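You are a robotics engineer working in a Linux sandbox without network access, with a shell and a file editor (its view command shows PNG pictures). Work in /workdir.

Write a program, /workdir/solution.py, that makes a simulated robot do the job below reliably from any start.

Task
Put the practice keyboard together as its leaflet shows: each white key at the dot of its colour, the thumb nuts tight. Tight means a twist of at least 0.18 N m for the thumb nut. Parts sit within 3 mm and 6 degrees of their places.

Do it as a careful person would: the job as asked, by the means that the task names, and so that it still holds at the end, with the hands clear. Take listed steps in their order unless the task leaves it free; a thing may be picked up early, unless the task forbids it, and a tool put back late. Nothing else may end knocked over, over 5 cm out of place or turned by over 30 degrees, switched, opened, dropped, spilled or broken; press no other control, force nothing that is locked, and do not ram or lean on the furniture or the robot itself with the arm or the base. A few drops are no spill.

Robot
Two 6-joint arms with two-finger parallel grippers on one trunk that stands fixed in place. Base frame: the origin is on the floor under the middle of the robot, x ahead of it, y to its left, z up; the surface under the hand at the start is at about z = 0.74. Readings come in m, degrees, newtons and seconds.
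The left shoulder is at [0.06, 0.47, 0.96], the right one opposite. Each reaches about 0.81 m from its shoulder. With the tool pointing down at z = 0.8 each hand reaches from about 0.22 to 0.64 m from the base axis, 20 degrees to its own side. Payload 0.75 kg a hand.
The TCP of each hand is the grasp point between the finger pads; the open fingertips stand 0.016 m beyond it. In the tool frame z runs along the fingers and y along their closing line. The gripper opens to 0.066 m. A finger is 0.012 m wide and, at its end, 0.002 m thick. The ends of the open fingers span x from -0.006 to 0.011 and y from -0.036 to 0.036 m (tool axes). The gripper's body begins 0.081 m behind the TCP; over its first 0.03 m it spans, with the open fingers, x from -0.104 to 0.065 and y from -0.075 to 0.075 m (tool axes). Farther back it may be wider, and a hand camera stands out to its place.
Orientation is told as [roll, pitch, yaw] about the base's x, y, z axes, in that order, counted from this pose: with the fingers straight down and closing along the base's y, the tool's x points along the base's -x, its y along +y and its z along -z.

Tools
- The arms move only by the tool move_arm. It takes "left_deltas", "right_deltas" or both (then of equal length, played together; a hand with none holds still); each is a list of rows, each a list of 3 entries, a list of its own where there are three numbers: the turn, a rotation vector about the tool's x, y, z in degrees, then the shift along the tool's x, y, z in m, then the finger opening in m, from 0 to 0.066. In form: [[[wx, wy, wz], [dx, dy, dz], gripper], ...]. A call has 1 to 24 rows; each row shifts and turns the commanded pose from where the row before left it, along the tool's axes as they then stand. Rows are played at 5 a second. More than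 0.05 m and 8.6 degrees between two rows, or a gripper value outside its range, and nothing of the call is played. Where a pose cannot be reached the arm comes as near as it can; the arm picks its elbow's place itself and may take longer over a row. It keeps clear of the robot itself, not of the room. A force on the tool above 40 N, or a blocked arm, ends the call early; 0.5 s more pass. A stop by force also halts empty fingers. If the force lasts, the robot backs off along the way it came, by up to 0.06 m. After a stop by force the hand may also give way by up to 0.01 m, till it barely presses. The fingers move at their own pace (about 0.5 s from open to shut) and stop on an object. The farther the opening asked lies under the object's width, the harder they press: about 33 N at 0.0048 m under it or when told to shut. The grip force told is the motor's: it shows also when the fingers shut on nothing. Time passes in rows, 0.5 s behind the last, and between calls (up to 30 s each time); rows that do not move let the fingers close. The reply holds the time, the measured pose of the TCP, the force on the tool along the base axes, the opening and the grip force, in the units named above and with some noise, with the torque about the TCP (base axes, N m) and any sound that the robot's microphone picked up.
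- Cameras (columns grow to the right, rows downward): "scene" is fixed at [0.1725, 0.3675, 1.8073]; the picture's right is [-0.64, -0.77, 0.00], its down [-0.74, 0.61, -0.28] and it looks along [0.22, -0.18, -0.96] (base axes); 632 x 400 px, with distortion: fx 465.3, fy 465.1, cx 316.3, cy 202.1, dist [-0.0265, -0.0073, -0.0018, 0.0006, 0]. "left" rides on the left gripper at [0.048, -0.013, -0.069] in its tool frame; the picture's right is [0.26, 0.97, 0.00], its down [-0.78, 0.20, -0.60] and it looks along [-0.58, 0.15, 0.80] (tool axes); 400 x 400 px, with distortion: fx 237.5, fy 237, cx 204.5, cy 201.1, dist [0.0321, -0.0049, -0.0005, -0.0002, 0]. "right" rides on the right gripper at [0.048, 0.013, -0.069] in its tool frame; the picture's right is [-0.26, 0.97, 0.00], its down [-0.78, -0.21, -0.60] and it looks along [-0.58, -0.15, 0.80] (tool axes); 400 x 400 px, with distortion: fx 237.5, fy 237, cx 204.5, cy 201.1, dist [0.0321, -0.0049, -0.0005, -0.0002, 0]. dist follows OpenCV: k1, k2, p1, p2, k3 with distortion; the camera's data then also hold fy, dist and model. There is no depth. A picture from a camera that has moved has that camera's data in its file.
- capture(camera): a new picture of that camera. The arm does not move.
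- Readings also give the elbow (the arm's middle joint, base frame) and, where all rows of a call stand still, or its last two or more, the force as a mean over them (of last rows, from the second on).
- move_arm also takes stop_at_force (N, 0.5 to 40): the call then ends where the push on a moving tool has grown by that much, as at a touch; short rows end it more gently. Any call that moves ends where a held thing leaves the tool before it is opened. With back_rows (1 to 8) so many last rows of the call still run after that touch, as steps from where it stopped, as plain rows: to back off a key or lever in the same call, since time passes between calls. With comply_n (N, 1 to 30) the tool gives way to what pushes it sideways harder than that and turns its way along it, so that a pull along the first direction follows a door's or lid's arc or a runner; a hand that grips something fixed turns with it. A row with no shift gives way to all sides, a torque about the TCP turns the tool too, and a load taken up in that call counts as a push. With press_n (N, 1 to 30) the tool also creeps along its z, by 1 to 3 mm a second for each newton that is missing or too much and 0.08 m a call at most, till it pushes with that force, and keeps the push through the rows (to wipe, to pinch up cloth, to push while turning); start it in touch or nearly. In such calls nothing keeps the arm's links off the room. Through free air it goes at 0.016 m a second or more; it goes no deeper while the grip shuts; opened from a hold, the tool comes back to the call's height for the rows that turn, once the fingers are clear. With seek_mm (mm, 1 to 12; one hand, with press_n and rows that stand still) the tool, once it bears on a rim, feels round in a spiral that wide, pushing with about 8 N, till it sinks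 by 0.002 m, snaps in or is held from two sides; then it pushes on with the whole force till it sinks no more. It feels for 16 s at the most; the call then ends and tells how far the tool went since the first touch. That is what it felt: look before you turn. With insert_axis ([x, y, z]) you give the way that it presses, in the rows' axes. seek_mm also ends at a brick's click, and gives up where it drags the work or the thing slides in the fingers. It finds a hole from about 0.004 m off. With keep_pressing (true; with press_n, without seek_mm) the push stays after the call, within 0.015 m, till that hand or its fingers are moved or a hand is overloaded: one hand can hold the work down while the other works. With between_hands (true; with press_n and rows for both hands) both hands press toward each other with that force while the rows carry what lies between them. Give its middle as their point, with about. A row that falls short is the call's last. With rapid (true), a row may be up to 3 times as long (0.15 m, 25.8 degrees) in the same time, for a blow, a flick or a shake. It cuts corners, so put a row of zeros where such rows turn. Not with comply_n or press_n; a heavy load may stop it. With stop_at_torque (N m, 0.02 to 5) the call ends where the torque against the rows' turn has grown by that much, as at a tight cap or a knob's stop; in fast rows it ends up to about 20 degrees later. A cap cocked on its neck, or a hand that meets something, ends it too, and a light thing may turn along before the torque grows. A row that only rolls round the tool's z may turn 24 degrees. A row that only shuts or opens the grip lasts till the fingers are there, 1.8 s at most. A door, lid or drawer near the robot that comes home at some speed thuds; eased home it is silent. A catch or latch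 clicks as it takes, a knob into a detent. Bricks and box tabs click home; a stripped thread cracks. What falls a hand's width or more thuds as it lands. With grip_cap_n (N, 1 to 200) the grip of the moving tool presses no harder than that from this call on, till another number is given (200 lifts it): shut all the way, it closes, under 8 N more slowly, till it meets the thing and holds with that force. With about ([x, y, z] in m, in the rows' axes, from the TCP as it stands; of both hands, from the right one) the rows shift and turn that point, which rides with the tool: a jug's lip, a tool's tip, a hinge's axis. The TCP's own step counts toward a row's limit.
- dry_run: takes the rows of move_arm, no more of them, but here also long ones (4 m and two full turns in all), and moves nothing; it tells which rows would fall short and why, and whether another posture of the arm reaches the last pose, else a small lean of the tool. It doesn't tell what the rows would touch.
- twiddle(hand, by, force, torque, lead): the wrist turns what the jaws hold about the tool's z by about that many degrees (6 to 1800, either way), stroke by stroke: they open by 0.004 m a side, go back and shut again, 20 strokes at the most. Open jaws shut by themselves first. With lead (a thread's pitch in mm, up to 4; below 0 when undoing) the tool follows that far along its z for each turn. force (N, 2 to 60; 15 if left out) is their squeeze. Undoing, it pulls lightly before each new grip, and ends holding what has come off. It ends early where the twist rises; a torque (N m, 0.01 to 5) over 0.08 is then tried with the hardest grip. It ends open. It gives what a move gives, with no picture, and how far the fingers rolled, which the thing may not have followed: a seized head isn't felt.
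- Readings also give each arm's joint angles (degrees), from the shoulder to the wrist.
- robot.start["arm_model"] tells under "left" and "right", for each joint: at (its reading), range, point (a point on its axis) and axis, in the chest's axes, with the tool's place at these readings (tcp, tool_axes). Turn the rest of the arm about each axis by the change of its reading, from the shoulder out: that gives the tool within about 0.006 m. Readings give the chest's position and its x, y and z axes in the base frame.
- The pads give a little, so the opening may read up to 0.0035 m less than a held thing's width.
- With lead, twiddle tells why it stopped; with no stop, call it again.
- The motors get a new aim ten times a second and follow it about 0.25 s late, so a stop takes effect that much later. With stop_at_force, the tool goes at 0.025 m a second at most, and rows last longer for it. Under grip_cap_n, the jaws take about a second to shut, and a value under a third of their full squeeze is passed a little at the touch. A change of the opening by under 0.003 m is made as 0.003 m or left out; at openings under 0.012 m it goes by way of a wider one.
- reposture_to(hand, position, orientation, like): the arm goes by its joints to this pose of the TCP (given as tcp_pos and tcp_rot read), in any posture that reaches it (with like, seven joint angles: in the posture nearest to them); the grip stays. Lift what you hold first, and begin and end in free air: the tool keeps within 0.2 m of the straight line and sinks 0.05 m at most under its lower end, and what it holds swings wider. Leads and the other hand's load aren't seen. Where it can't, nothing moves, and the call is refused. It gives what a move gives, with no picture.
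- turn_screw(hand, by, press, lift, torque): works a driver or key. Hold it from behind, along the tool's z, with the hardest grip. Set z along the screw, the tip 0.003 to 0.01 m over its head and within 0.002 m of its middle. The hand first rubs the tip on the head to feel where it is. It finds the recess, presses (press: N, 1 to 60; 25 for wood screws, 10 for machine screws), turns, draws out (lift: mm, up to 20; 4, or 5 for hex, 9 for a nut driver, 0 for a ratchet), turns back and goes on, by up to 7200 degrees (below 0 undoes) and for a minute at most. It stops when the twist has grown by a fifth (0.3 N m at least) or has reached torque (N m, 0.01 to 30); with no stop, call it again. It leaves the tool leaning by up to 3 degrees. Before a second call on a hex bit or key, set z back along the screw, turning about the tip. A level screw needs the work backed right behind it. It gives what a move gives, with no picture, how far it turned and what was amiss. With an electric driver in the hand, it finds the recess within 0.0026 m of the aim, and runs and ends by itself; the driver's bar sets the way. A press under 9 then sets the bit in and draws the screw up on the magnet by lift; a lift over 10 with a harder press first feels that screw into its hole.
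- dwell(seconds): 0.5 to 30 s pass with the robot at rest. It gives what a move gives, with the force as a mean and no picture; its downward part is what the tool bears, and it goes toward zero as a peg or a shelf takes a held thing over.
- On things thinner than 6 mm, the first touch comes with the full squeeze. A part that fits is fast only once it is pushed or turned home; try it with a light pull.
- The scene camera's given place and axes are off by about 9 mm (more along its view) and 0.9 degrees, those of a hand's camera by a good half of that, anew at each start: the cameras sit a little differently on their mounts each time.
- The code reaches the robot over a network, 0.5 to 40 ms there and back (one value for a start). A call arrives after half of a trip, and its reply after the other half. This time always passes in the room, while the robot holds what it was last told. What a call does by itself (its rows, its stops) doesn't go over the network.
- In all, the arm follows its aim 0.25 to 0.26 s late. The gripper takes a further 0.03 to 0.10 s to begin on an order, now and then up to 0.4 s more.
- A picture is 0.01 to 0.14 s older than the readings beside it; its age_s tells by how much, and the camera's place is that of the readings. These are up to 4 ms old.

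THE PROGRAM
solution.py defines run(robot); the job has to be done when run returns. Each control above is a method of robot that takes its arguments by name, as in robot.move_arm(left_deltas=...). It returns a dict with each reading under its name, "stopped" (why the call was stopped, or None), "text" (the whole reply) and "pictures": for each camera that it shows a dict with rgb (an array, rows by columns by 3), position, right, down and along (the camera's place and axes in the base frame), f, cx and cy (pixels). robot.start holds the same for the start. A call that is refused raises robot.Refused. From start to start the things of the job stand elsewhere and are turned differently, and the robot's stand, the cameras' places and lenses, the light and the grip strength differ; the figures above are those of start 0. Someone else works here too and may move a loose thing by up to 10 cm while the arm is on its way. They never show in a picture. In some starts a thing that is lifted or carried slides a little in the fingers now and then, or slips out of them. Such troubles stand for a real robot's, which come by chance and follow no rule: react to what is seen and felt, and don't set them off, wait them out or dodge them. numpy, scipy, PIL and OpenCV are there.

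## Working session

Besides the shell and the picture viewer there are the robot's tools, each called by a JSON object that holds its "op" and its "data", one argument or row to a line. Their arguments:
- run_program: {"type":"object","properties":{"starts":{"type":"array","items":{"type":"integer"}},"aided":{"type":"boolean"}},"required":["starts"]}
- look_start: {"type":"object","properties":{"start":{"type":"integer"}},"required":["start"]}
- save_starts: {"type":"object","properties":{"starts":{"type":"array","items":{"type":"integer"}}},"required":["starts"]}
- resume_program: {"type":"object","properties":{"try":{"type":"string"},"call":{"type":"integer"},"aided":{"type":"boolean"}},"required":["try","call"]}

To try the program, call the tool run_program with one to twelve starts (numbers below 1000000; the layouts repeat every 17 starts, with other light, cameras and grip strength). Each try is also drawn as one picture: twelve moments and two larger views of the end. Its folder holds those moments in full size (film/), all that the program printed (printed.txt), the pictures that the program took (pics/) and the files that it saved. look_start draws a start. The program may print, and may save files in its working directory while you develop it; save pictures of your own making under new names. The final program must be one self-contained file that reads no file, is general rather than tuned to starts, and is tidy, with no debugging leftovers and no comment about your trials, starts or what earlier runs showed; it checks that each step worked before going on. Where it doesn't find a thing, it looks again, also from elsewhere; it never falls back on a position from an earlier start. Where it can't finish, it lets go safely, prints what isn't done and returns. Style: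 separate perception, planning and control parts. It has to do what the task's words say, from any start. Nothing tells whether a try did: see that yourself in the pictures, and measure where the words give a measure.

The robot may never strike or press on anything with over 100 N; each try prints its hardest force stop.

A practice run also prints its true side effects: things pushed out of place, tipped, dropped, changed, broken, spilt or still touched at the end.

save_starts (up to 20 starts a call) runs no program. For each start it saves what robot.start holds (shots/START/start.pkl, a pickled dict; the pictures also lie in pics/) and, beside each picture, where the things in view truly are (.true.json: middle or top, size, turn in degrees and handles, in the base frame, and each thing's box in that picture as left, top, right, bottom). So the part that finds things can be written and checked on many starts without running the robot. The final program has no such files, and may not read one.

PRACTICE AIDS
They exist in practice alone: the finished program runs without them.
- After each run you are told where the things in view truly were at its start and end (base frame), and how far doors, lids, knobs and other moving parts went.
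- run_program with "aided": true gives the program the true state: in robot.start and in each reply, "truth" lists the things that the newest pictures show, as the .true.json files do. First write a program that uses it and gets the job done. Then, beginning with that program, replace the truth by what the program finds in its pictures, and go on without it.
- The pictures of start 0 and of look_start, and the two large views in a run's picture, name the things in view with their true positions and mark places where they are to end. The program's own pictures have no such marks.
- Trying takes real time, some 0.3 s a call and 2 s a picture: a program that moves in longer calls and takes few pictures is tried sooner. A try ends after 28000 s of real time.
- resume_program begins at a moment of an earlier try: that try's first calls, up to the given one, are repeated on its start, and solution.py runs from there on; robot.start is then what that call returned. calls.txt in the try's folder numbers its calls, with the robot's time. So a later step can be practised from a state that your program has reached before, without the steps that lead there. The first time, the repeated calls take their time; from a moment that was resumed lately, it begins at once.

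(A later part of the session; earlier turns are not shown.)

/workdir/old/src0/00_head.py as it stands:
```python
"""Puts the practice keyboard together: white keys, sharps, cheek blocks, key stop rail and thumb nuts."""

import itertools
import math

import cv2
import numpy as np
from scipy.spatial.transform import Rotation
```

```bash
cd /workdir && wc -l src/*.py dev/*.py && cat mk.sh
```

```text
    11 src/00_head.py
    74 src/10_space.py
    31 src/15_looks.py
    91 src/20_shapes.py
    99 src/22_kit.py
    74 src/30_kinematics.py
    30 src/32_hand.py
   306 src/40_fit.py
   247 src/45_find.py
    54 src/48_bench.py
    84 src/50_plan.py
    58 src/55_grasp.py
   131 src/70_arm.py
   151 src/75_look.py
    78 src/80_skills.py
     4 dev/a3.py
    33 dev/ba0.py
    35 dev/ba1.py
    50 dev/ba2.py
    19 dev/c1.py
    10 dev/draw.py
    19 dev/f1.py
    46 dev/geo.py
    29 dev/h.py
    10 dev/k1.py
    28 dev/k2.py
    27 dev/kin0.py
    42 dev/lib.py
    12 dev/o1.py
    21 dev/s1.py
     4 dev/show.py
     7 dev/t1.py
     7 dev/t2.py
    11 dev/v.py
    29 dev/x1.py
    51 dev/x2.py
    20 dev/x3.py
    21 dev/x4.py
    11 dev/x5.py
    31 dev/xlib.py
  2096 total
#!/bin/bash
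# mk.sh [dev files]: builds solution.py
cd /workdir; if [ $# -gt 0 ]; then (echo "import os; os.environ['OPENBLAS_NUM_THREADS']='1'"; cat src/*.py "$@") > solution.py; else cat src/*.py > solution.py; fi; python3 -m py_compile solution.py
```

```bash
cd /workdir && cat src/00_head.py src/10_space.py src/15_looks.py src/20_shapes.py src/22_kit.py
```

```text
"""Puts the practice keyboard together: white keys, sharps, cheek blocks, key stop rail and thumb nuts."""

import collections
import functools
import itertools
import math

import cv2
import numpy as np
from scipy.spatial.transform import Rotation

# ======================================================================
# Rigid motions (4 x 4 matrices; millimetres and radians)
# ======================================================================

DEG = np.pi / 180
UP = np.array([0.0, 0.0, 1.0])


def pose(rotation=None, position=(0, 0, 0)):
    matrix = np.eye(4)
    if rotation is not None:
        matrix[:3, :3] = rotation
    matrix[:3, 3] = position
    return matrix


def shift(x=0.0, y=0.0, z=0.0):
    return pose(position=(x, y, z))


def turn_x(angle):
    c, s = math.cos(angle), math.sin(angle)
    return np.array([[1, 0, 0, 0], [0, c, -s, 0], [0, s, c, 0], [0, 0, 0, 1.0]])


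def turn_y(angle):
    c, s = math.cos(angle), math.sin(angle)
    return np.array([[c, 0, s, 0], [0, 1, 0, 0], [-s, 0, c, 0], [0, 0, 0, 1.0]])


def turn_z(angle):
    c, s = math.cos(angle), math.sin(angle)
    return np.array([[c, -s, 0, 0], [s, c, 0, 0], [0, 0, 1, 0], [0, 0, 0, 1.0]])


def inverse(frame):
    return pose(frame[:3, :3].T, -frame[:3, :3].T @ frame[:3, 3])


def rigid(frame):
    """The same frame with its rounding errors taken out."""
    rotation = frame[:3, :3]
    return pose(1.5 * rotation - 0.5 * rotation @ rotation.T @ rotation, frame[:3, 3])


def apply(frame, points):
    return np.asarray(points) @ frame[:3, :3].T + frame[:3, 3]


def from_twist(twist):
    """The motion given by three shifts and a rotation vector."""
    return pose(cv2.Rodrigues(np.asarray(twist[3:], float))[0], twist[:3])


def to_twist(frame):
    return np.r_[frame[:3, 3], Rotation.from_matrix(frame[:3, :3]).as_rotvec()]


def blend(start, end, share):
    return start @ from_twist(share * to_twist(inverse(start) @ end))


def heading(frame):
    return math.atan2(frame[1, 0], frame[0, 0])


def wrap(angle):
    return (angle + np.pi) % (2 * np.pi) - np.pi


def unit(vectors):
    return vectors / (np.linalg.norm(vectors, axis=-1, keepdims=True) + 1e-12)



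# ======================================================================
# The kit: what each part looks like and where it belongs
# ======================================================================

# Each material's log brightness, red over green and blue over green when it faces up, then the spread of the three.
LOOKS = {
    "anything": (4.50, -0.03, -0.03, 0.80, 0.30, 0.30),
    "mat": (4.30, -0.18, 0.08, 0.50, 0.07, 0.06),
    "walnut": (4.36, 0.28, -0.20, 0.30, 0.09, 0.08),
    "maple": (5.10, 0.17, -0.33, 0.25, 0.07, 0.09),
    "white": (5.42, -0.01, -0.03, 0.20, 0.05, 0.06),
    "black": (3.90, -0.03, 0.00, 0.35, 0.05, 0.05),
    "steel": (4.90, 0.02, -0.03, 0.50, 0.08, 0.07),
    "hole": (3.30, 0.24, -0.30, 0.55, 0.22, 0.25),
    "felt": (4.55, -0.41, -0.43, 0.30, 0.13, 0.13),
    "crimson": (4.15, 0.85, 0.04, 0.30, 0.18, 0.08),
    "red": (4.55, 0.72, -0.04, 0.35, 0.20, 0.08),
    "brass": (4.65, 0.16, -0.78, 0.40, 0.09, 0.20),
    "lead": (4.76, -0.03, 0.03, 0.30, 0.07, 0.09),
    "do": (4.65, 0.85, -0.03, 0.30, 0.20, 0.09),
    "re": (4.85, 0.50, -0.62, 0.30, 0.11, 0.18),
    "mi": (4.98, 0.16, -0.90, 0.30, 0.08, 0.25),
    "fa": (4.58, -0.48, -0.42, 0.30, 0.15, 0.13),
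    "sol": (4.66, -0.70, 0.01, 0.30, 0.20, 0.08),
    "la": (4.56, -0.36, 0.48, 0.30, 0.12, 0.15),
    "si": (4.62, 0.33, 0.50, 0.30, 0.12, 0.15),
}
MATERIAL = {name: index for index, name in enumerate(LOOKS)}
BOX, ROD, BALL = range(3)


def box(material, x, y, z):
    return BOX, MATERIAL[material], (x[0], y[0], z[0]), (x[1], y[1], z[1])


def rod(material, x, y, radius, z):
    return ROD, MATERIAL[material], (x - radius, y - radius, z[0]), (x + radius, y + radius, z[1])


def pin(material, x, y, radius, z):
    """An upright rod with a round top."""
    ball = (BALL,) + rod(material, x, y, radius, (z[1] - 2 * radius, z[1]))[1:]
    return [rod(material, x, y, radius, (z[0], z[1] - radius)), ball]


def around(middle, width):
    return middle - width / 2, middle + width / 2


class Shape:
    """A union of boxes, upright rods and balls, with points along its outlines."""

    def __init__(self, solids):
        self.kind, self.material, self.low, self.high = (np.array(column) for column in zip(*solids))
        self.bounds = np.array([self.low.min(0), self.high.max(0)], float)
        self.middle, self.size = self.bounds.mean(0), self.bounds[1] - self.bounds[0]
        self.corners = np.array(list(itertools.product(*self.bounds.T)))
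        rows = np.array([(index, *row) for index in range(len(solids)) for row in self._outline(index)])
        self.edge_solid, self.edge_rank = rows[:, 0].astype(int), rows[:, 1].astype(int)
        self.edge_point, self.edge_step, self.edge_radius = rows[:, 2:5], rows[:, 5:8], rows[:, 8]

    def _outline(self, index, spacing=1.2):
        """Yields (rank on its edge, point, step to the next, radius of a rounded limb)."""
        low, high, kind = self.low[index], self.high[index], self.kind[index]
        size, middle = high - low, (low + high) / 2

        def line(start, axis, radius=0.0):
            count = int(size[axis] / spacing)
            step = np.eye(3)[axis] * size[axis] / max(count, 1)
            for k in range(count if count > 1 else 0):
                yield (k - count // 2, *(start + (k + 0.5) * step), *step, radius)

        if kind == BOX:
            for axis, a, b in itertools.product(range(3), (0, 1), (0, 1)):
                yield from line(low + np.roll((0, a, b), axis) * size, axis)
        elif kind == ROD:
            radius = size[0] / 2
            count = 8 * int(np.ceil(2 * np.pi * radius / spacing / 8))
            for z, k in itertools.product((low[2], high[2]), range(count)):
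                c, s = radius * math.cos(2 * np.pi * k / count), radius * math.sin(2 * np.pi * k / count)
                yield k, middle[0] + c, middle[1] + s, z, -2 * np.pi * s / count, 2 * np.pi * c / count, 0, 0
            for side in (-1, 1):
                yield from line(np.r_[middle[:2], low[2]], 2, side * radius)
        else:
            for step, side in itertools.product(((4, 0, 0), (0, 4, 0), (3, 3, 0), (3, -3, 0)), (-1, 1)):
                yield (0, *middle, *step, side * size[0] / 2)

    def cast(self, origin, rays):
        """For rays from one origin: distance to the first hit (inf for none), its solid and its face."""
        distance = np.full(len(rays), np.inf)
        solid, face = np.zeros(len(rays), int), np.zeros(len(rays), int)
        rays = np.where(np.abs(rays) < 1e-7, 1e-7, rays)
        ends = (self.bounds - origin)[:, None] / rays
        near = np.flatnonzero(ends.min(0).max(1) <= ends.max(0).min(1))
        if not len(near):
            return distance, solid, face
        d = rays[near].T[:, :, None]
        a, b = (self.low - origin).T[:, None] / d, (self.high - origin).T[:, None] / d
        enter, leave = np.minimum(a, b), np.maximum(a, b)
        curved = np.flatnonzero(self.kind != BOX)
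        if len(curved):
            axes = np.ones((len(curved), 3))
            axes[:, 2] = self.kind[curved] == BALL
            centre = ((self.low[curved] + self.high[curved]) / 2 - origin) * axes
            radius = (self.high[curved, 0] - self.low[curved, 0]) / 2
            square, mixed = rays[near] ** 2 @ axes.T, rays[near] @ centre.T
            spare = mixed ** 2 - square * ((centre ** 2).sum(1) - radius ** 2)
            root = np.where(spare > 0, np.sqrt(np.abs(spare)), -1.0)
            enter[:2, :, curved], leave[:2, :, curved] = (mixed - root) / square, (mixed + root) / square
        first = enter.max(0)
        first[(first > leave.min(0)) | (first < 0)] = np.inf
        best, rows = first.argmin(1), np.arange(len(near))
        distance[near], solid[near], face[near] = first[rows, best], best, enter[:, rows, best].argmax(0)
        return distance, solid, face


    def gaps(self, points):
        """The distance of each point from the solids' boxes; below zero inside."""
        beyond = np.maximum(self.low - points[:, None], points[:, None] - self.high)
        return (np.linalg.norm(np.maximum(beyond, 0), axis=2) + np.minimum(beyond.max(2), 0)).min(1)


# The bed's frame: x away from the player, y to the left, the origin in the middle of its underside.
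# A part's frame: x along it, from its front end on, and z up from its underside.
NOTES = ("do", "re", "mi", "fa", "sol", "la", "si")
PIN_Y = [(5.5 - k) * 13.71 for k in range(12)]
NOTE_Y = dict(zip(NOTES, (PIN_Y[k] for k in (0, 2, 4, 5, 7, 9, 11))))
SHARP_Y = [PIN_Y[k] for k in (1, 3, 6, 8, 10)]
DOT_Y = {note: (3 - k) * 23.5 for k, note in enumerate(NOTES)}
BED_TOP, KEY_SEAT, KEY_HEIGHT, CHEEK_HEIGHT, RAIL_HEIGHT, NUT_HEIGHT = 16.5, 25.8, 18.0, 36.0, 16.0, 14.5
BALANCE_X, BALANCE_TOP, GUIDE_X, GUIDE_TOP = 19.4, 53.6, 82.5, 47.5
STUD_X, STUD_Y, STUD_TOP, DOWEL_X, DOWEL_TOP = 50.6, 98.0, 85.0, -50.2, 30.5
PRINT = 0.03


def bed_shape():
    width = around(0, 165.4)
    solids = [box("walnut", around(0, 243.4), around(0, 222.6), (0, BED_TOP)),
              box("felt", (-74, -46), width, (BED_TOP, 19.5)),
              box("maple", around(BALANCE_X, 6.5), width, (BED_TOP, KEY_SEAT - 0.3)),
              box("crimson", around(BALANCE_X, 6.5), width, (KEY_SEAT - 0.3, KEY_SEAT)),
              box("maple", (94.6, 110.9), width, (BED_TOP, 26.2)),
              box("felt", (94.6, 110.9), width, (26.2, 26.5))]
    solids += [rod(note, -109.2, y, 9, (BED_TOP - 2, BED_TOP + PRINT)) for note, y in DOT_Y.items()]
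    for y in PIN_Y:
        solids += pin("steel", BALANCE_X, y, 1.5, (KEY_SEAT, BALANCE_TOP))
        solids += pin("steel", GUIDE_X, y, 1.5, (BED_TOP, GUIDE_TOP))
    for y in (-STUD_Y, STUD_Y):
        solids += [rod("steel", STUD_X, y, 2.7, (BED_TOP, STUD_TOP))]
        solids += pin("steel", DOWEL_X, y, 2.6, (BED_TOP, DOWEL_TOP))
    return Shape(solids)


def key_fittings(hole_x):
    through = (-PRINT, KEY_HEIGHT + PRINT)
    return [box("hole", around(hole_x, 6.4), around(0, 4.55), through),
            box("hole", around(hole_x + 63, 8.3), around(0, 4.45), through),
            rod("lead", hole_x + 77.1, 0, 4, (KEY_HEIGHT - 2, through[1])),
            rod("lead", hole_x + 89.1, 0, 4, (KEY_HEIGHT - 2, through[1]))]


def white_key_shape(note):
    head, tail, body = DOT_Y[note] - NOTE_Y[note], around(0, 13), (0, KEY_HEIGHT)
    return Shape([box("white", (0, 44.3), around(head, 21.5), body),
                  box("white", (44.3, 105.2), tail, (KEY_HEIGHT - 0.4, KEY_HEIGHT)),
                  box("maple", (44.3, 105.2), tail, (0, KEY_HEIGHT - 0.4)),
                  box("maple", (105.2, 210), tail, body),
                  rod(note, 16.9, head, 8.8, (KEY_HEIGHT - 2, KEY_HEIGHT + PRINT))] + key_fittings(114.25))


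def sharp_shape():
    tail, body = around(0, 12.5), (0, KEY_HEIGHT)
    return Shape([box("black", (0, 58.5), tail, body), box("black", (3, 58.5), around(0, 10), (KEY_HEIGHT, 28.6)),
                  box("maple", (58.5, 163.6), tail, body)] + key_fittings(67.7))


def bar_shape(material, length, width, height, holes):
    return Shape([box(material, (0, length), around(0, width), (0, height))]
                 + [rod("hole", x, 0, radius, (-PRINT, height + PRINT)) for x, radius in holes])


def nut_shape():
    return Shape([rod("brass", 0, 0, 12.2, (4.5, NUT_HEIGHT)), rod("brass", 0, 0, 7, (0, 4.5)),
                  rod("hole", 0, 0, 3, (-PRINT, NUT_HEIGHT + PRINT))])


SHAPES = {"bed": bed_shape(), **{note: white_key_shape(note) for note in NOTES}, "sharp": sharp_shape(),
          "cheek": bar_shape("walnut", 210, 24.8, CHEEK_HEIGHT, ((45, 3.7), (145.8, 3.7))),
          "rail": bar_shape("red", 222, 23.8, RAIL_HEIGHT, ((13, 3.85), (209, 3.85))), "nut": nut_shape()}


class Part:
    """One thing of the kit. Its pose is None while it isn't known where the thing is."""

    def __init__(self, name, place=None):
        self.name, self.shape, self.pose = name, SHAPES[name], place
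        self.kind = "key" if name in NOTES else name

    @property
    def middle(self):
        return apply(self.pose, self.shape.middle)


# A step of the leaflet: the part, its seat in the bed's frame, and the pins (x, y, top) that it goes on to.
Step = collections.namedtuple("Step", "name seat pins")


def key_step(name, y, hole_x):
    return Step(name, shift(BALANCE_X - hole_x, y, KEY_SEAT), ((BALANCE_X, y, BALANCE_TOP), (GUIDE_X, y, GUIDE_TOP)))


STUDS = ((STUD_X, STUD_Y, STUD_TOP), (STUD_X, -STUD_Y, STUD_TOP))
RAIL_SEAT = BED_TOP + CHEEK_HEIGHT
STEPS = ([key_step(note, y, 114.25) for note, y in NOTE_Y.items()]
         + [key_step("sharp", y, 67.7) for y in SHARP_Y]
         + [Step("cheek", shift(DOWEL_X - 45, stud[1], BED_TOP), (stud, (DOWEL_X, stud[1], DOWEL_TOP))) for stud in STUDS]
         + [Step("rail", shift(STUD_X, -111, RAIL_SEAT) @ turn_z(np.pi / 2), STUDS)]
         + [Step("nut", shift(*stud[:2], RAIL_SEAT + RAIL_HEIGHT), (stud,)) for stud in STUDS])
TABLE, MAT_THICKNESS = 740.0, 9.0
```

```bash
cd /workdir && cat src/30_kinematics.py src/32_hand.py src/70_arm.py
```

```text
# ======================================================================
# The arms' geometry
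# ======================================================================

UPPER_ARM, FOREARM, HAND = (59.55, 0.0, 300.0), 300.0, 199.7
FINGERS_DOWN = np.diag([-1.0, 1.0, -1.0, 1.0])
FINGER_TIP = 16.0
WIDE_OPEN = 66.0


class Kinematics:
    """One arm's geometry, with the errors of its joint readings and of its camera's mount."""

    # Spread of the joints' offsets (degrees), of their sag (degrees per metre of lever) and of the mount (mm, degrees).
    ERROR_SPREAD = np.array([2.0] * 6 + [0.5] * 3 + [4, 4, 9, 0.6, 0.6, 0.6])

    def __init__(self, model, chest):
        def real(name):
            return np.delete(np.array(model[name], float), 2, 0)

        self.shoulder = 1000 * (real("point")[1] + chest)
        self.signs = np.ones(6)
        self.signs[[0, 3, 5]] = np.sign(real("axis")[0, 2])
        self.limits = real("range") * DEG
        self.errors = np.zeros(len(self.ERROR_SPREAD))
        self.told_mount = np.eye(4)

    def forward(self, joints):
        upper = shift(*self.shoulder) @ turn_z(joints[0]) @ turn_y(joints[1]) @ shift(*UPPER_ARM)
        wrist = upper @ turn_y(joints[2] - np.pi / 2) @ shift(FOREARM) @ turn_x(joints[3]) @ turn_y(joints[4])
        return wrist @ turn_x(joints[5]) @ shift(HAND) @ turn_y(np.pi / 2)

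    def backward(self, tool):
        """The joint angles of a tool pose, elbow up; None beyond the stretched arm."""
        wrist = tool[:3, 3] - HAND * tool[:3, 2] - self.shoulder
        span, upper = math.hypot(*wrist), math.hypot(*UPPER_ARM)
        if not 50 < span < upper + FOREARM:
            return None
        waist, rise = math.atan2(wrist[1], wrist[0]), math.asin(wrist[2] / span)
        at_shoulder = math.acos((upper ** 2 + span ** 2 - FOREARM ** 2) / (2 * upper * span))
        slope = math.acos((FOREARM ** 2 + span ** 2 - upper ** 2) / (2 * FOREARM * span)) - rise
        shoulder = math.atan2(UPPER_ARM[2], UPPER_ARM[0]) - rise - at_shoulder
        rest = (turn_z(waist) @ turn_y(slope)).T @ tool @ turn_y(-np.pi / 2)
        return np.array([waist, shoulder, slope - shoulder + np.pi / 2, math.atan2(rest[1, 0], -rest[2, 0]),
                         math.acos(min(1.0, rest[0, 0])), math.atan2(rest[0, 1], rest[0, 2])])

    def _misreading(self, joints):
        slope = joints[1] + joints[2] - np.pi / 2
        hand = 0.1 * math.cos(slope + joints[4])
        forearm = 0.45 * math.cos(slope) + hand
        sag = self.errors[6:9] * (0.8 * math.sin(joints[1] + 0.2) + forearm - 1, forearm - 0.3, hand)
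        return (self.errors[:6] + (0, sag[0], sag[1], 0, sag[2], 0)) * DEG

    def tool(self, joints):
        """Where the tool truly is at these joint readings."""
        return self.forward(joints + self._misreading(joints))

    def joints(self, tool, margin=0.0):
        """The joint readings that truly give this tool pose, or None. The margin is in degrees."""
        joints = self.backward(tool)
        if joints is None:
            return None
        joints = joints - self._misreading(joints - self._misreading(joints))
        room = np.minimum(joints - self.limits[:, 0], self.limits[:, 1] - joints) / DEG
        return joints if (room > np.array([2, 1.2, 18, 2, 2, 1.5]) + margin * np.array([1, 1, 2, 1, 1, 1])).all() else None

    @property
    def mount(self):
        return self.told_mount @ from_twist(self.errors[9:] * (1, 1, 1, DEG, DEG, DEG))


    def camera(self, joints):
        return self.tool(joints) @ self.mount


# A finger's outline from its tip up: z, then its span in x and its thickness, in the tool's frame.
FINGER = np.array([(15, -2, 8.5, 2.5), (-48, -10.5, 26, 20), (-59, -12, 33.5, 22), (-80, -12, 27.5, 22)], float)
PAD_MIDDLE, PAD_GIVE = 3.0, 0.7
HAND_BLOCKS = (((35, 68), (-30, 30), (-111, -62)), ((-35, 35), (-75, 75), (-111, -81)),
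               ((-106, -35), (-25, 25), (-140, -92)), ((-30, 30), (-35, 35), (-220, -111)))


def finger_slice(z, opening, side):
    """The two opposite corners of a cut through one finger."""
    left, right, thickness = (np.interp(-z, -FINGER[:, 0], FINGER[:, k]) for k in (1, 2, 3))
    pad = opening / 2 + PAD_GIVE
    return (left, right), (side * pad, side * (pad + thickness)), (z, z)


def box_skin(spans, spacing):
    """Points all over the faces of a box."""
    axes = [np.linspace(low, high, int(np.ceil(abs(high - low) / spacing)) + 1) for low, high in spans]
    grid = np.array(list(itertools.product(*axes)))
    return grid[((grid == grid[0]) | (grid == grid[-1])).any(1)]


@functools.lru_cache(maxsize=None)
def hand_points(opening):
    """Points on the hand, and how much more room than the fingertips each of them should be given."""
    fingers = [box_skin(finger_slice(z, opening, side), 4 if z > -10 else 9)
               for z in (15, 11, 7, 2, -4, -12, -21, -30, -39, -48, -59, -70) for side in (-1, 1)]
    points = np.concatenate(fingers + [box_skin(spans, 16) for spans in HAND_BLOCKS])
    return points, np.interp(-points[:, 2], (-15, 0, 60, 80), (0, 0.5, 4, 7))

# ======================================================================
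# Control: moving a soft, sticky arm precisely
# ======================================================================

class Arm:
    """Moves one arm by its joints, leading each by as much as its friction holds it back."""

    def __init__(self, robot, side):
        self.robot, self.side = robot, side
        self.kinematics = Kinematics(robot.start["arm_model"][side], robot.start["chest position"])
        self.lead = np.array([[-0.25, -1.6, -0.5, -0.3, -0.4, -0.4], [0.15, 0.7, 0.5, 0.3, 0.4, 0.3]]) * DEG
        self.correction = np.eye(4)
        self.opening = WIDE_OPEN
        self._read(robot.start)
        self.command = self.joints.copy()
        camera = View.told_pose(robot.start["pictures"][side])
        self.kinematics.told_mount = inverse(self.kinematics.forward(self.joints)) @ camera
        cast = View(robot.start["pictures"][side], self.kinematics, self.joints, None).finger_colour()
        self.gain = np.float32((1, 1, 0.96) / cast)
        self.held, self.hold = None, None

    def _read(self, reply):
        self.reply = reply
        rotation = Rotation.from_euler("xyz", reply[self.side + "_tcp_rot"], degrees=True).as_matrix()
        told = pose(rotation, 1000 * np.array(reply[self.side + "_tcp_pos"])) @ FINGERS_DOWN
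        coarse = np.delete(reply[self.side + "_joint angles"], 2) * self.kinematics.signs * DEG
        fine = self.kinematics.backward(told)
        self.joints = fine if fine is not None and np.abs(fine - coarse).max() < DEG else coarse
        self.width = 1000 * reply[self.side + "_grip_width"]

    @property
    def tool(self):
        return self.correction @ self.kinematics.tool(self.joints)

    def solve(self, tool):
        return self.kinematics.joints(inverse(self.correction) @ tool)

    def _rows(self, start, end):
        twist = to_twist(inverse(self.kinematics.forward(start)) @ self.kinematics.forward(end))
        if np.linalg.norm(twist[:3]) > 49 or np.linalg.norm(twist[3:]) > 8.5 * DEG:
            return self._rows(start, (start + end) / 2) + self._rows((start + end) / 2, end)
        return [[(twist[3:] / DEG).tolist(), (twist[:3] / 1000).tolist(), self.opening / 1000]]

    def _send(self, commands, **options):
        rows = [row for pair in zip([self.command, *commands], commands) for row in self._rows(*pair)]
        self.command = commands[-1].copy()
        for first in range(0, len(rows), 24):
            self._read(self.robot.move_arm(**{self.side + "_deltas": rows[first:first + 24]}, **options))
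            if self.reply["stopped"] or "out of reach" in self.reply["text"]:
                self.command = self.joints.copy()
                return False
        return True

    def follow(self, path):
        """Goes through joint readings, one a row. Returns whether the move ran to its end."""
        steps = np.diff([self.joints, *path], axis=0)
        share = np.clip(0.5 + steps / (0.06 * DEG), 0, 1)
        leads = self.lead[0] + share * (self.lead[1] - self.lead[0])
        commands = list(path + leads)
        if len(path) > 1:
            commands.insert(0, self.joints + leads[0])
        before = self.joints
        if not self._send(commands):
            return False
        way = (steps[-1] > 0).astype(int)
        driven = (np.abs(steps[-1]) > 0.03 * DEG)
        index = np.arange(6)
        self.lead[way, index] += 0.5 * driven * np.clip(path[-1] - self.joints, -0.4 * DEG, 0.4 * DEG)
        return True

    def sweep(self, *stations):
        """Goes smoothly through stations in joint space."""
        path = np.concatenate([np.linspace(a, b, 12) for a, b in zip([self.joints, *stations], stations)])
        tools = [self.kinematics.forward(joints) for joints in path]
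        twists = np.array([to_twist(inverse(a) @ b) for a, b in zip(tools, tools[1:])])
        rows = np.maximum(np.linalg.norm(twists[:, :3], axis=1) / 36, np.linalg.norm(twists[:, 3:], axis=1) / (7.5 * DEG))
        progress = np.r_[0, np.cumsum(rows + 1e-9)]
        pace = np.cumsum(np.r_[0.4, np.ones(int(progress[-1])), 0.5, 0.15])
        marks = pace / pace[-1] * progress[-1]
        return self.follow(list(np.column_stack([np.interp(marks, progress, column) for column in path.T])))

    def glide(self, tool, step=12.0):
        """Goes straight to a tool pose, in rows of about `step` mm that get shorter toward the end."""
        start = self.tool
        twist = to_twist(inverse(start) @ tool)
        count = int(max(np.linalg.norm(twist[:3]) / step, np.linalg.norm(twist[3:]) / (4 * DEG)) * 1.4) + 1
        path = [self.solve(blend(start, tool, 1 - (1 - k / count) ** 1.6)) for k in range(1, count + 1)]
        return all(joints is not None for joints in path) and self.follow(path)

    def miss(self, tool, point):
        """How far a point of the tool's frame is from where it would be at this tool pose, and the turn about z to it."""
        turn = to_twist(tool @ inverse(self.tool))[5]
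        return np.r_[apply(tool, point) - apply(self.tool, point), turn]

    def trim(self, tool, point, tolerance, angle, tries=6):
        """Brings a point of the tool's frame over its aim, and the heading right, by the wrist's finer joints alone."""
        for _ in range(tries):
            miss = self.miss(tool, point)[[0, 1, 3]]
            if math.hypot(*miss[:2]) < tolerance and abs(miss[2]) < angle * DEG:
                return True
            nudged = [self.correction @ self.kinematics.tool(self.joints + nudge) for nudge in 1e-3 * np.eye(6)[3:]]
            effects = np.array([self.miss(option, point)[[0, 1, 3]] * (1, 1, 120) for option in nudged]) / 1e-3
            steps = np.linalg.solve(effects @ effects.T + 400 * np.eye(3), effects @ (miss * (1, 1, 120)))
            self.follow([self.joints + np.r_[0, 0, 0, np.clip(0.85 * steps, -2 * DEG, 2 * DEG)]])
        return False

    def grip(self, opening, rows=3):
        self.opening = float(np.clip(opening, 0, WIDE_OPEN))
        self._send([self.command] * rows)

    def travel(self, joints, ceiling):
        """Goes to a far posture, over everything that is lower than the ceiling."""
        load = apply(self.hold, self.held.shape.corners) if self.held else np.zeros((0, 3))
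        self.correction = np.eye(4)
        return self.sweep(*way_over(self.kinematics, self.joints, joints, load, ceiling))

    def picture(self):
        """A new view of this hand's camera."""
        view = View(self.robot.capture(camera=self.side)["pictures"][self.side], self.kinematics, self.joints, self.gain)
        view.pose = self.correction @ view.pose
        view.hide_fingers(self.width)
        return view

    def trust(self, view):
        """Takes the hand to be where the fit of its newest view says."""
        self.correction = view.pose @ inverse(self.kinematics.camera(view.joints))

    @property
    def parked(self):
        return self.kinematics.backward(shift(330, 0.9 * self.kinematics.shoulder[1], 1010) @ FINGERS_DOWN)
```

```bash
cd /workdir && cat src/40_fit.py
```

```text
# ======================================================================
# Perception: fitting known shapes to the edges in a picture
# ======================================================================

TINT_MEAN = np.array([look[:3] for look in LOOKS.values()])
TINT_SPREAD = np.array([look[3:] for look in LOOKS.values()])


def tint(rgb):
    """Log brightness, red over green and blue over green."""
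    logs = np.log(rgb + np.float32(8))
    red, green, blue = logs[..., 0], logs[..., 1], logs[..., 2]
    return np.stack([(red + green + blue) / 3, red - green, blue - green], -1)


def expected_tint(material, shade):
    """The mean and the spread of a material's tint; shade runs from 0 (facing up) to 1 (facing sideways)."""
    shade = shade[..., None] * (1, 0, 0)
    darker = np.where(material == MATERIAL["walnut"], 0.25, 0.7)[..., None]
    return TINT_MEAN[material] - darker * shade, TINT_SPREAD[material] + 0.15 * shade


def tint_misfit(tints, material, shade):
    """How far tints are from a material's, in squared spreads. Glare and over-exposure wash a colour out."""
    mean, spread = (np.float32(value) for value in expected_tint(material, shade))
    excess = tints[..., :1] - mean[..., :1]
    chroma = tints[..., 1:] - mean[..., 1:] * np.exp(-np.maximum(excess, 0))
    return (excess[..., 0] / spread[..., 0]) ** 2 + ((chroma / spread[..., 1:]) ** 2).sum(-1)


class View:
    """One picture, the place of its camera and the pixels that the fingers leave free."""

    def __init__(self, picture, kinematics, joints, gain):
        self.rgb, self.gain = np.ascontiguousarray(picture["rgb"], np.uint8), gain
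        self.kinematics, self.joints = kinematics, joints
        self.focal = np.array([picture["f"], picture.get("fy", picture["f"])], float)
        self.centre = np.array([picture["cx"], picture["cy"]], float)
        self.distortion = np.array(picture.get("dist", np.zeros(5)), float)
        self.pose = kinematics.camera(joints)
        self.free = np.ones(self.rgb.shape[:2], np.uint8)

    @staticmethod
    def told_pose(picture):
        axes = np.column_stack([picture["right"], picture["down"], picture["along"]])
        return pose(Rotation.from_matrix(axes).as_matrix(), 1000 * np.asarray(picture["position"]))

    def project(self, points):
        local = apply(inverse(self.pose), points)
        depth = np.maximum(local[..., 2], 1e-3 + np.hypot(local[..., 0], local[..., 1]) / 6)
        x, y = local[..., 0] / depth, local[..., 1] / depth
        k1, k2, p1, p2, _ = self.distortion
        r2 = np.minimum(x * x + y * y, 2.0)
        gain = 1 + k1 * r2 + k2 * r2 * r2
        bent = [x * gain + 2 * p1 * x * y + p2 * (r2 + 2 * x * x), y * gain + p1 * (r2 + 2 * y * y) + 2 * p2 * x * y]
        return np.stack(bent, -1) * self.focal + self.centre

    def rays(self, pixels):
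        flat = (np.asarray(pixels, float).reshape(-1, 1, 2) - self.centre) / self.focal
        flat = cv2.undistortPoints(flat, np.eye(3), self.distortion)[:, 0]
        return unit(np.c_[flat, np.ones(len(flat))]) @ self.pose[:3, :3].T

    def shows(self, pixels):
        height, width = self.free.shape
        u, v = np.rint(pixels[..., 0]).astype(int), np.rint(pixels[..., 1]).astype(int)
        inside = (u > 1) & (v > 1) & (u < width - 2) & (v < height - 2)
        return inside & (self.free[np.clip(v, 0, height - 1), np.clip(u, 0, width - 1)] > 0)

    def colours(self, pixels):
        """Colours at a two-dimensional array of pixel places."""
        found = cv2.remap(self.rgb, pixels.astype(np.float32), None, cv2.INTER_LINEAR, borderMode=cv2.BORDER_REPLICATE)
        return found * self.gain

    def blank(self, mask, points, border):
        """Clears, in a mask of this picture, whatever the hull of these points covers."""
        points = points[apply(inverse(self.pose), points)[:, 2] > 1]
        if len(points) > 2:
            hull = cv2.convexHull(np.rint(self.project(points)).astype(np.int32))
            cv2.fillConvexPoly(mask, hull, 0)
            cv2.polylines(mask, [hull], True, 0, 2 * border + 1)

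    def hide_fingers(self, opening, border=6):
        tool = self.pose @ inverse(self.kinematics.mount)
        self.free[:] = 1
        for side, span in itertools.product((-1, 1), ((15, -48), (-48, -80))):
            corners = [c for z in np.linspace(*span, 16) for c in itertools.product(*finger_slice(z, opening, side))]
            self.blank(self.free, apply(tool, corners), border)

    def finger_colour(self):
        """The grey fingers' colour, relative to its green: the camera's colour cast."""
        self.hide_fingers(WIDE_OPEN, 0)
        inside = cv2.erode(1 - self.free, np.ones((15, 15), np.uint8)) > 0
        colours = cv2.blur(self.rgb.astype(np.float32), (5, 5))[inside] + 0.5
        colours = colours[colours[:, 1] <= np.percentile(colours[:, 1], 75)]
        return np.median(colours / colours[:, 1:2], 0)


def first_hits(view, bodies, pixels):
    """What should be seen at these pixels: distance, shade, body (-1 for none), solid, face and material."""
    rays = view.rays(pixels)
    distance, shade = np.full(len(rays), np.inf), np.zeros(len(rays))
    found = np.tile([-1, -1, -1, MATERIAL["anything"]], (len(rays), 1))
    for index, body in enumerate(bodies):
        reach, solid, face = body.shape.cast(apply(inverse(body.pose), view.pose[:3, 3]), rays @ body.pose[:3, :3])
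        nearer = reach < distance
        if nearer.any():
            solid, face = solid[nearer], face[nearer]
            distance[nearer], shade[nearer] = reach[nearer], 1 - np.abs(body.pose[2, face])
            found[nearer] = np.c_[np.full(len(solid), index), solid, face, body.shape.material[solid]]
    return (distance, shade, *found.T)


class Edges:
    """The outline points of some bodies that a view should show, and the colour steps found near each."""

    def __init__(self, view, bodies, others, reach, spacing=5.0):
        self.view, self.bodies = view, bodies
        columns = zip(*(self._outline(index, spacing) for index in range(len(bodies))))
        self.body, self.solid, self.local, self.pixel, self.normal = (np.concatenate(column) for column in columns)
        self.offset = self.merit = np.zeros((0, 1))
        if len(self.body):
            self._keep_visible(bodies + others)
        if len(self.body):
            self._find_steps(reach)

    def _outline(self, index, spacing):
        body, view = self.bodies[index], self.view
        shape, eye = body.shape, apply(inverse(body.pose), view.pose[:3, 3])
        local, limb = shape.edge_point.copy(), shape.edge_radius != 0
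        local[limb] += shape.edge_radius[limb, None] * unit(np.cross(shape.edge_step[limb], local[limb] - eye))
        pixel = view.project(apply(body.pose, local))
        along = view.project(apply(body.pose, local + 0.1 * shape.edge_step)) - pixel
        stride = np.clip(np.rint(0.1 * spacing / (np.linalg.norm(along, axis=1) + 1e-6)), 1, 99).astype(int)
        keep = view.shows(pixel) & (shape.edge_rank % stride == 0)
        normal = unit(along[keep]) @ np.array([[0.0, 1.0], [-1.0, 0.0]])
        return np.full(keep.sum(), index), shape.edge_solid[keep], local[keep], pixel[keep], normal

    def points(self):
        frames = np.array([body.pose for body in self.bodies])[self.body]
        return np.einsum("nij,nj->ni", frames[:, :3, :3], self.local) + frames[:, :3, 3]

    def _keep_visible(self, bodies):
        depth = np.linalg.norm(self.points() - self.view.pose[:3, 3], axis=1)
        probes = np.concatenate([self.pixel - 0.8 * self.normal, self.pixel + 0.8 * self.normal])
        hits = first_hits(self.view, bodies, probes)
        distance, shade, body, solid, face, material = (column.reshape(2, -1) for column in hits)
        close = np.abs(distance - depth) < 0.6 + 0.012 * depth
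        own = (body == self.body) & (solid == self.solid)
        hidden = (distance < depth) & ~close & ~own
        distinct = (material[0] != material[1]) | ((face[0] != face[1]) & (material[0] != MATERIAL["steel"]))
        keep = (own & close).any(0) & ~hidden.any(0) & distinct
        self.sides, self.shades = material.T, shade.T
        for name in ("body", "solid", "local", "pixel", "normal", "sides", "shades"):
            setattr(self, name, getattr(self, name)[keep])

    def _find_steps(self, reach, count=4):
        """Keeps the likeliest colour steps across each outline point: their offsets and how well they fit."""
        offsets = np.arange(-reach - 2, reach + 2.1, 0.5)
        line = self.pixel[:, None] + offsets[:, None] * self.normal[:, None]
        along = self.normal[:, None, ::-1] * (1, -1)
        profile = sum(self.view.colours(line + k * along) for k in (-1.2, 0, 1.2)) / 3
        slope = np.linalg.norm(profile[:, 5:-1] + profile[:, 4:-2] - profile[:, 2:-4] - profile[:, 1:-5], axis=2)
        before, here, after = slope[:, :-2], slope[:, 1:-1], slope[:, 2:]
        peak = (here > before) & (here >= after) & self.view.shows(line[:, 4:-4])
        place = offsets[4:-4] + 0.25 * (after - before) / np.maximum(2 * here - before - after, 1e-6)
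        tints = tint(profile)
        first, second = tints[:, 1:-7], tints[:, 7:-1]
        mean, spread = expected_tint(self.sides[:, :, None], self.shades[:, :, None])
        spread = spread + (0.15, 0.04, 0.05)
        blur = 0.25 * np.abs(second - first)
        misfit = (((first - mean[:, 0]) / (spread[:, 0] + blur)) ** 2
                  + ((second - mean[:, 1]) / (spread[:, 1] + blur)) ** 2).sum(2)
        wanted = mean[:, 1] - mean[:, 0]
        leeway = 0.6 * np.hypot(spread[:, 0], spread[:, 1]) + 0.2 * np.abs(wanted)
        misfit += (((second - first - 0.8 * wanted) / leeway) ** 2).sum(2)
        merit = peak * here ** 2 / (here ** 2 + 14.0 ** 2) / (1 + (misfit / 9) ** 3)
        best = np.argsort(-merit, axis=1)[:, :count]
        self.offset, self.merit = np.take_along_axis(place, best, 1), np.take_along_axis(merit, best, 1)
        self.offset[self.merit == 0] = 0

    def gaps(self, width):
        """How far each point is from the steps near it, and the belief that one of them is its own."""
        moved = ((self.view.project(self.points()) - self.pixel) * self.normal).sum(1)
        gap = self.offset - moved[:, None]
        weight = self.merit * np.exp(-0.5 * (gap / width) ** 2)
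        total = weight.sum(1)
        return (weight * gap).sum(1) / (total + 1e-12), total / (total + 0.08)

    def gradients(self):
        """The change of each point's offset in pixels per millimetre that it moves."""
        local = apply(inverse(self.view.pose), self.points())
        flat = self.normal * self.view.focal / local[:, 2:]
        return np.c_[flat, -(flat * local[:, :2]).sum(1) / local[:, 2]] @ self.view.pose[:3, :3].T


class Freedom:
    """Lets things (bodies or views) move together, by about `spread` (mm, degrees) along a frame's axes."""

    def __init__(self, members, frame, spread):
        self.members, self.frame = members, frame.copy()
        self.spread = np.array(spread, float) * (1, 1, 1, DEG, DEG, DEG)
        self.moved, self.doubt = np.zeros(6), self.spread.copy()

    def slopes(self, edges, points, gradients):
        sign = np.array([(body in self.members) - (edges.view in self.members) for body in edges.bodies])[edges.body]
        if not sign.any():
            return None
        pull = gradients @ self.frame[:3, :3] * sign[:, None]
        return np.c_[pull, np.cross(apply(inverse(self.frame), points), pull)]

    def move(self, twist):
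        self.moved += twist
        motion = self.frame @ from_twist(twist) @ inverse(self.frame)
        for member in self.members:
            member.pose = rigid(motion @ member.pose)


def slack(view, distance=1.2, angle=0.35):
    """The freedom of a hand's camera to be a little off the place that its arm's joints give."""
    freedom = Freedom([view], view.kinematics.camera(view.joints), [distance] * 3 + [angle] * 3)
    freedom.moved = to_twist(inverse(freedom.frame) @ view.pose)
    return freedom


def resting(parts, distance, angle, lift=0.3, tilt=0.15):
    """The freedom of things to slide on what they lie on, and to sit a little higher or askew."""
    first = parts[0]
    frame = shift(*first.middle) @ turn_z(heading(first.pose))
    length, width, _ = first.shape.size
    return Freedom(parts, frame, (distance, distance, lift, tilt * min(2.5, length / width), tilt, angle))


def in_hand(part, tool, looseness):
    """The freedom of a part to slide and swivel between the pads."""
    return Freedom([part], tool @ shift(PAD_MIDDLE, 0, 10), looseness * np.array((3, 0.7, 3, 1.0, 3, 1.0)))


class Calibration:
    """The freedom of an arm's errors, which move all of its views."""

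    def __init__(self, kinematics, views):
        self.kinematics, self.spread, self.moved = kinematics, kinematics.ERROR_SPREAD, kinematics.errors
        self.effects = {view: self._effects(view.joints) for view in views if view.kinematics is kinematics}

    def _effects(self, joints):
        back, columns = inverse(self.kinematics.camera(joints)), []
        for nudge in 0.01 * np.eye(len(self.spread)):
            self.kinematics.errors += nudge
            columns.append(to_twist(back @ self.kinematics.camera(joints)) / 0.01)
            self.kinematics.errors -= nudge
        return np.column_stack(columns)

    def slopes(self, edges, points, gradients):
        if edges.view not in self.effects:
            return None
        return slack(edges.view).slopes(edges, points, gradients) @ self.effects[edges.view]

    def move(self, step):
        offsets = {view: inverse(self.kinematics.camera(view.joints)) @ view.pose for view in self.effects}
        self.kinematics.errors += step
        for view, offset in offsets.items():
            view.pose = rigid(self.kinematics.camera(view.joints) @ offset)


def improve(outlines, freedoms, width):
    """One Gauss-Newton step of all freedoms toward the colour steps."""
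    stiffness = 1 / np.concatenate([freedom.spread for freedom in freedoms]) ** 2
    columns = np.split(np.arange(len(stiffness)), np.cumsum([len(freedom.spread) for freedom in freedoms])[:-1])
    matrix, pull = np.diag(stiffness), -stiffness * np.concatenate([freedom.moved for freedom in freedoms])
    for edges in outlines:
        gap, belief = edges.gaps(width)
        points, gradients = edges.points(), edges.gradients()
        blocks = [(own, freedom.slopes(edges, points, gradients)) for own, freedom in zip(columns, freedoms)]
        blocks = [block for block in blocks if block[1] is not None]
        if blocks:
            used, slopes = (np.hstack(column) for column in zip(*blocks))
            weighted = slopes.T * (belief / (1.5 * width) ** 2)
            matrix[np.ix_(used, used)] += weighted @ slopes
            pull[used] += weighted @ gap
    doubt = np.linalg.inv(matrix)
    for own, freedom in zip(columns, freedoms):
        freedom.move(doubt[own] @ pull)
        freedom.doubt = np.sqrt(doubt[own, own])


Support = collections.namedtuple("Support", "share count")


def fit_edges(views, bodies, freedoms, others=(), reaches=(8, 3), spacing=5.0):
    """Moves things so that their outlines meet the pictures' edges; `others` only hide what is behind them.

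    Returns for each body the share of its visible outline that was found, and that outline's number of points.
    """
    outlines = []
    for reach in reaches:
        outlines = [Edges(view, list(bodies), list(others), reach, spacing) for view in views]
        outlines = [edges for edges in outlines if len(edges.body)]
        if outlines and freedoms:
            for width in np.geomspace(reach / 2, max(0.6, reach / 8), 5):
                improve(outlines, freedoms, width)
    counts, found = np.zeros(len(bodies), int), np.zeros(len(bodies))
    for edges in outlines:
        counts += np.bincount(edges.body, minlength=len(bodies))
        found += np.bincount(edges.body, edges.gaps(0.7)[1], len(bodies))
    return {body: Support(found[k] / max(counts[k], 1), counts[k]) for k, body in enumerate(bodies)}
```

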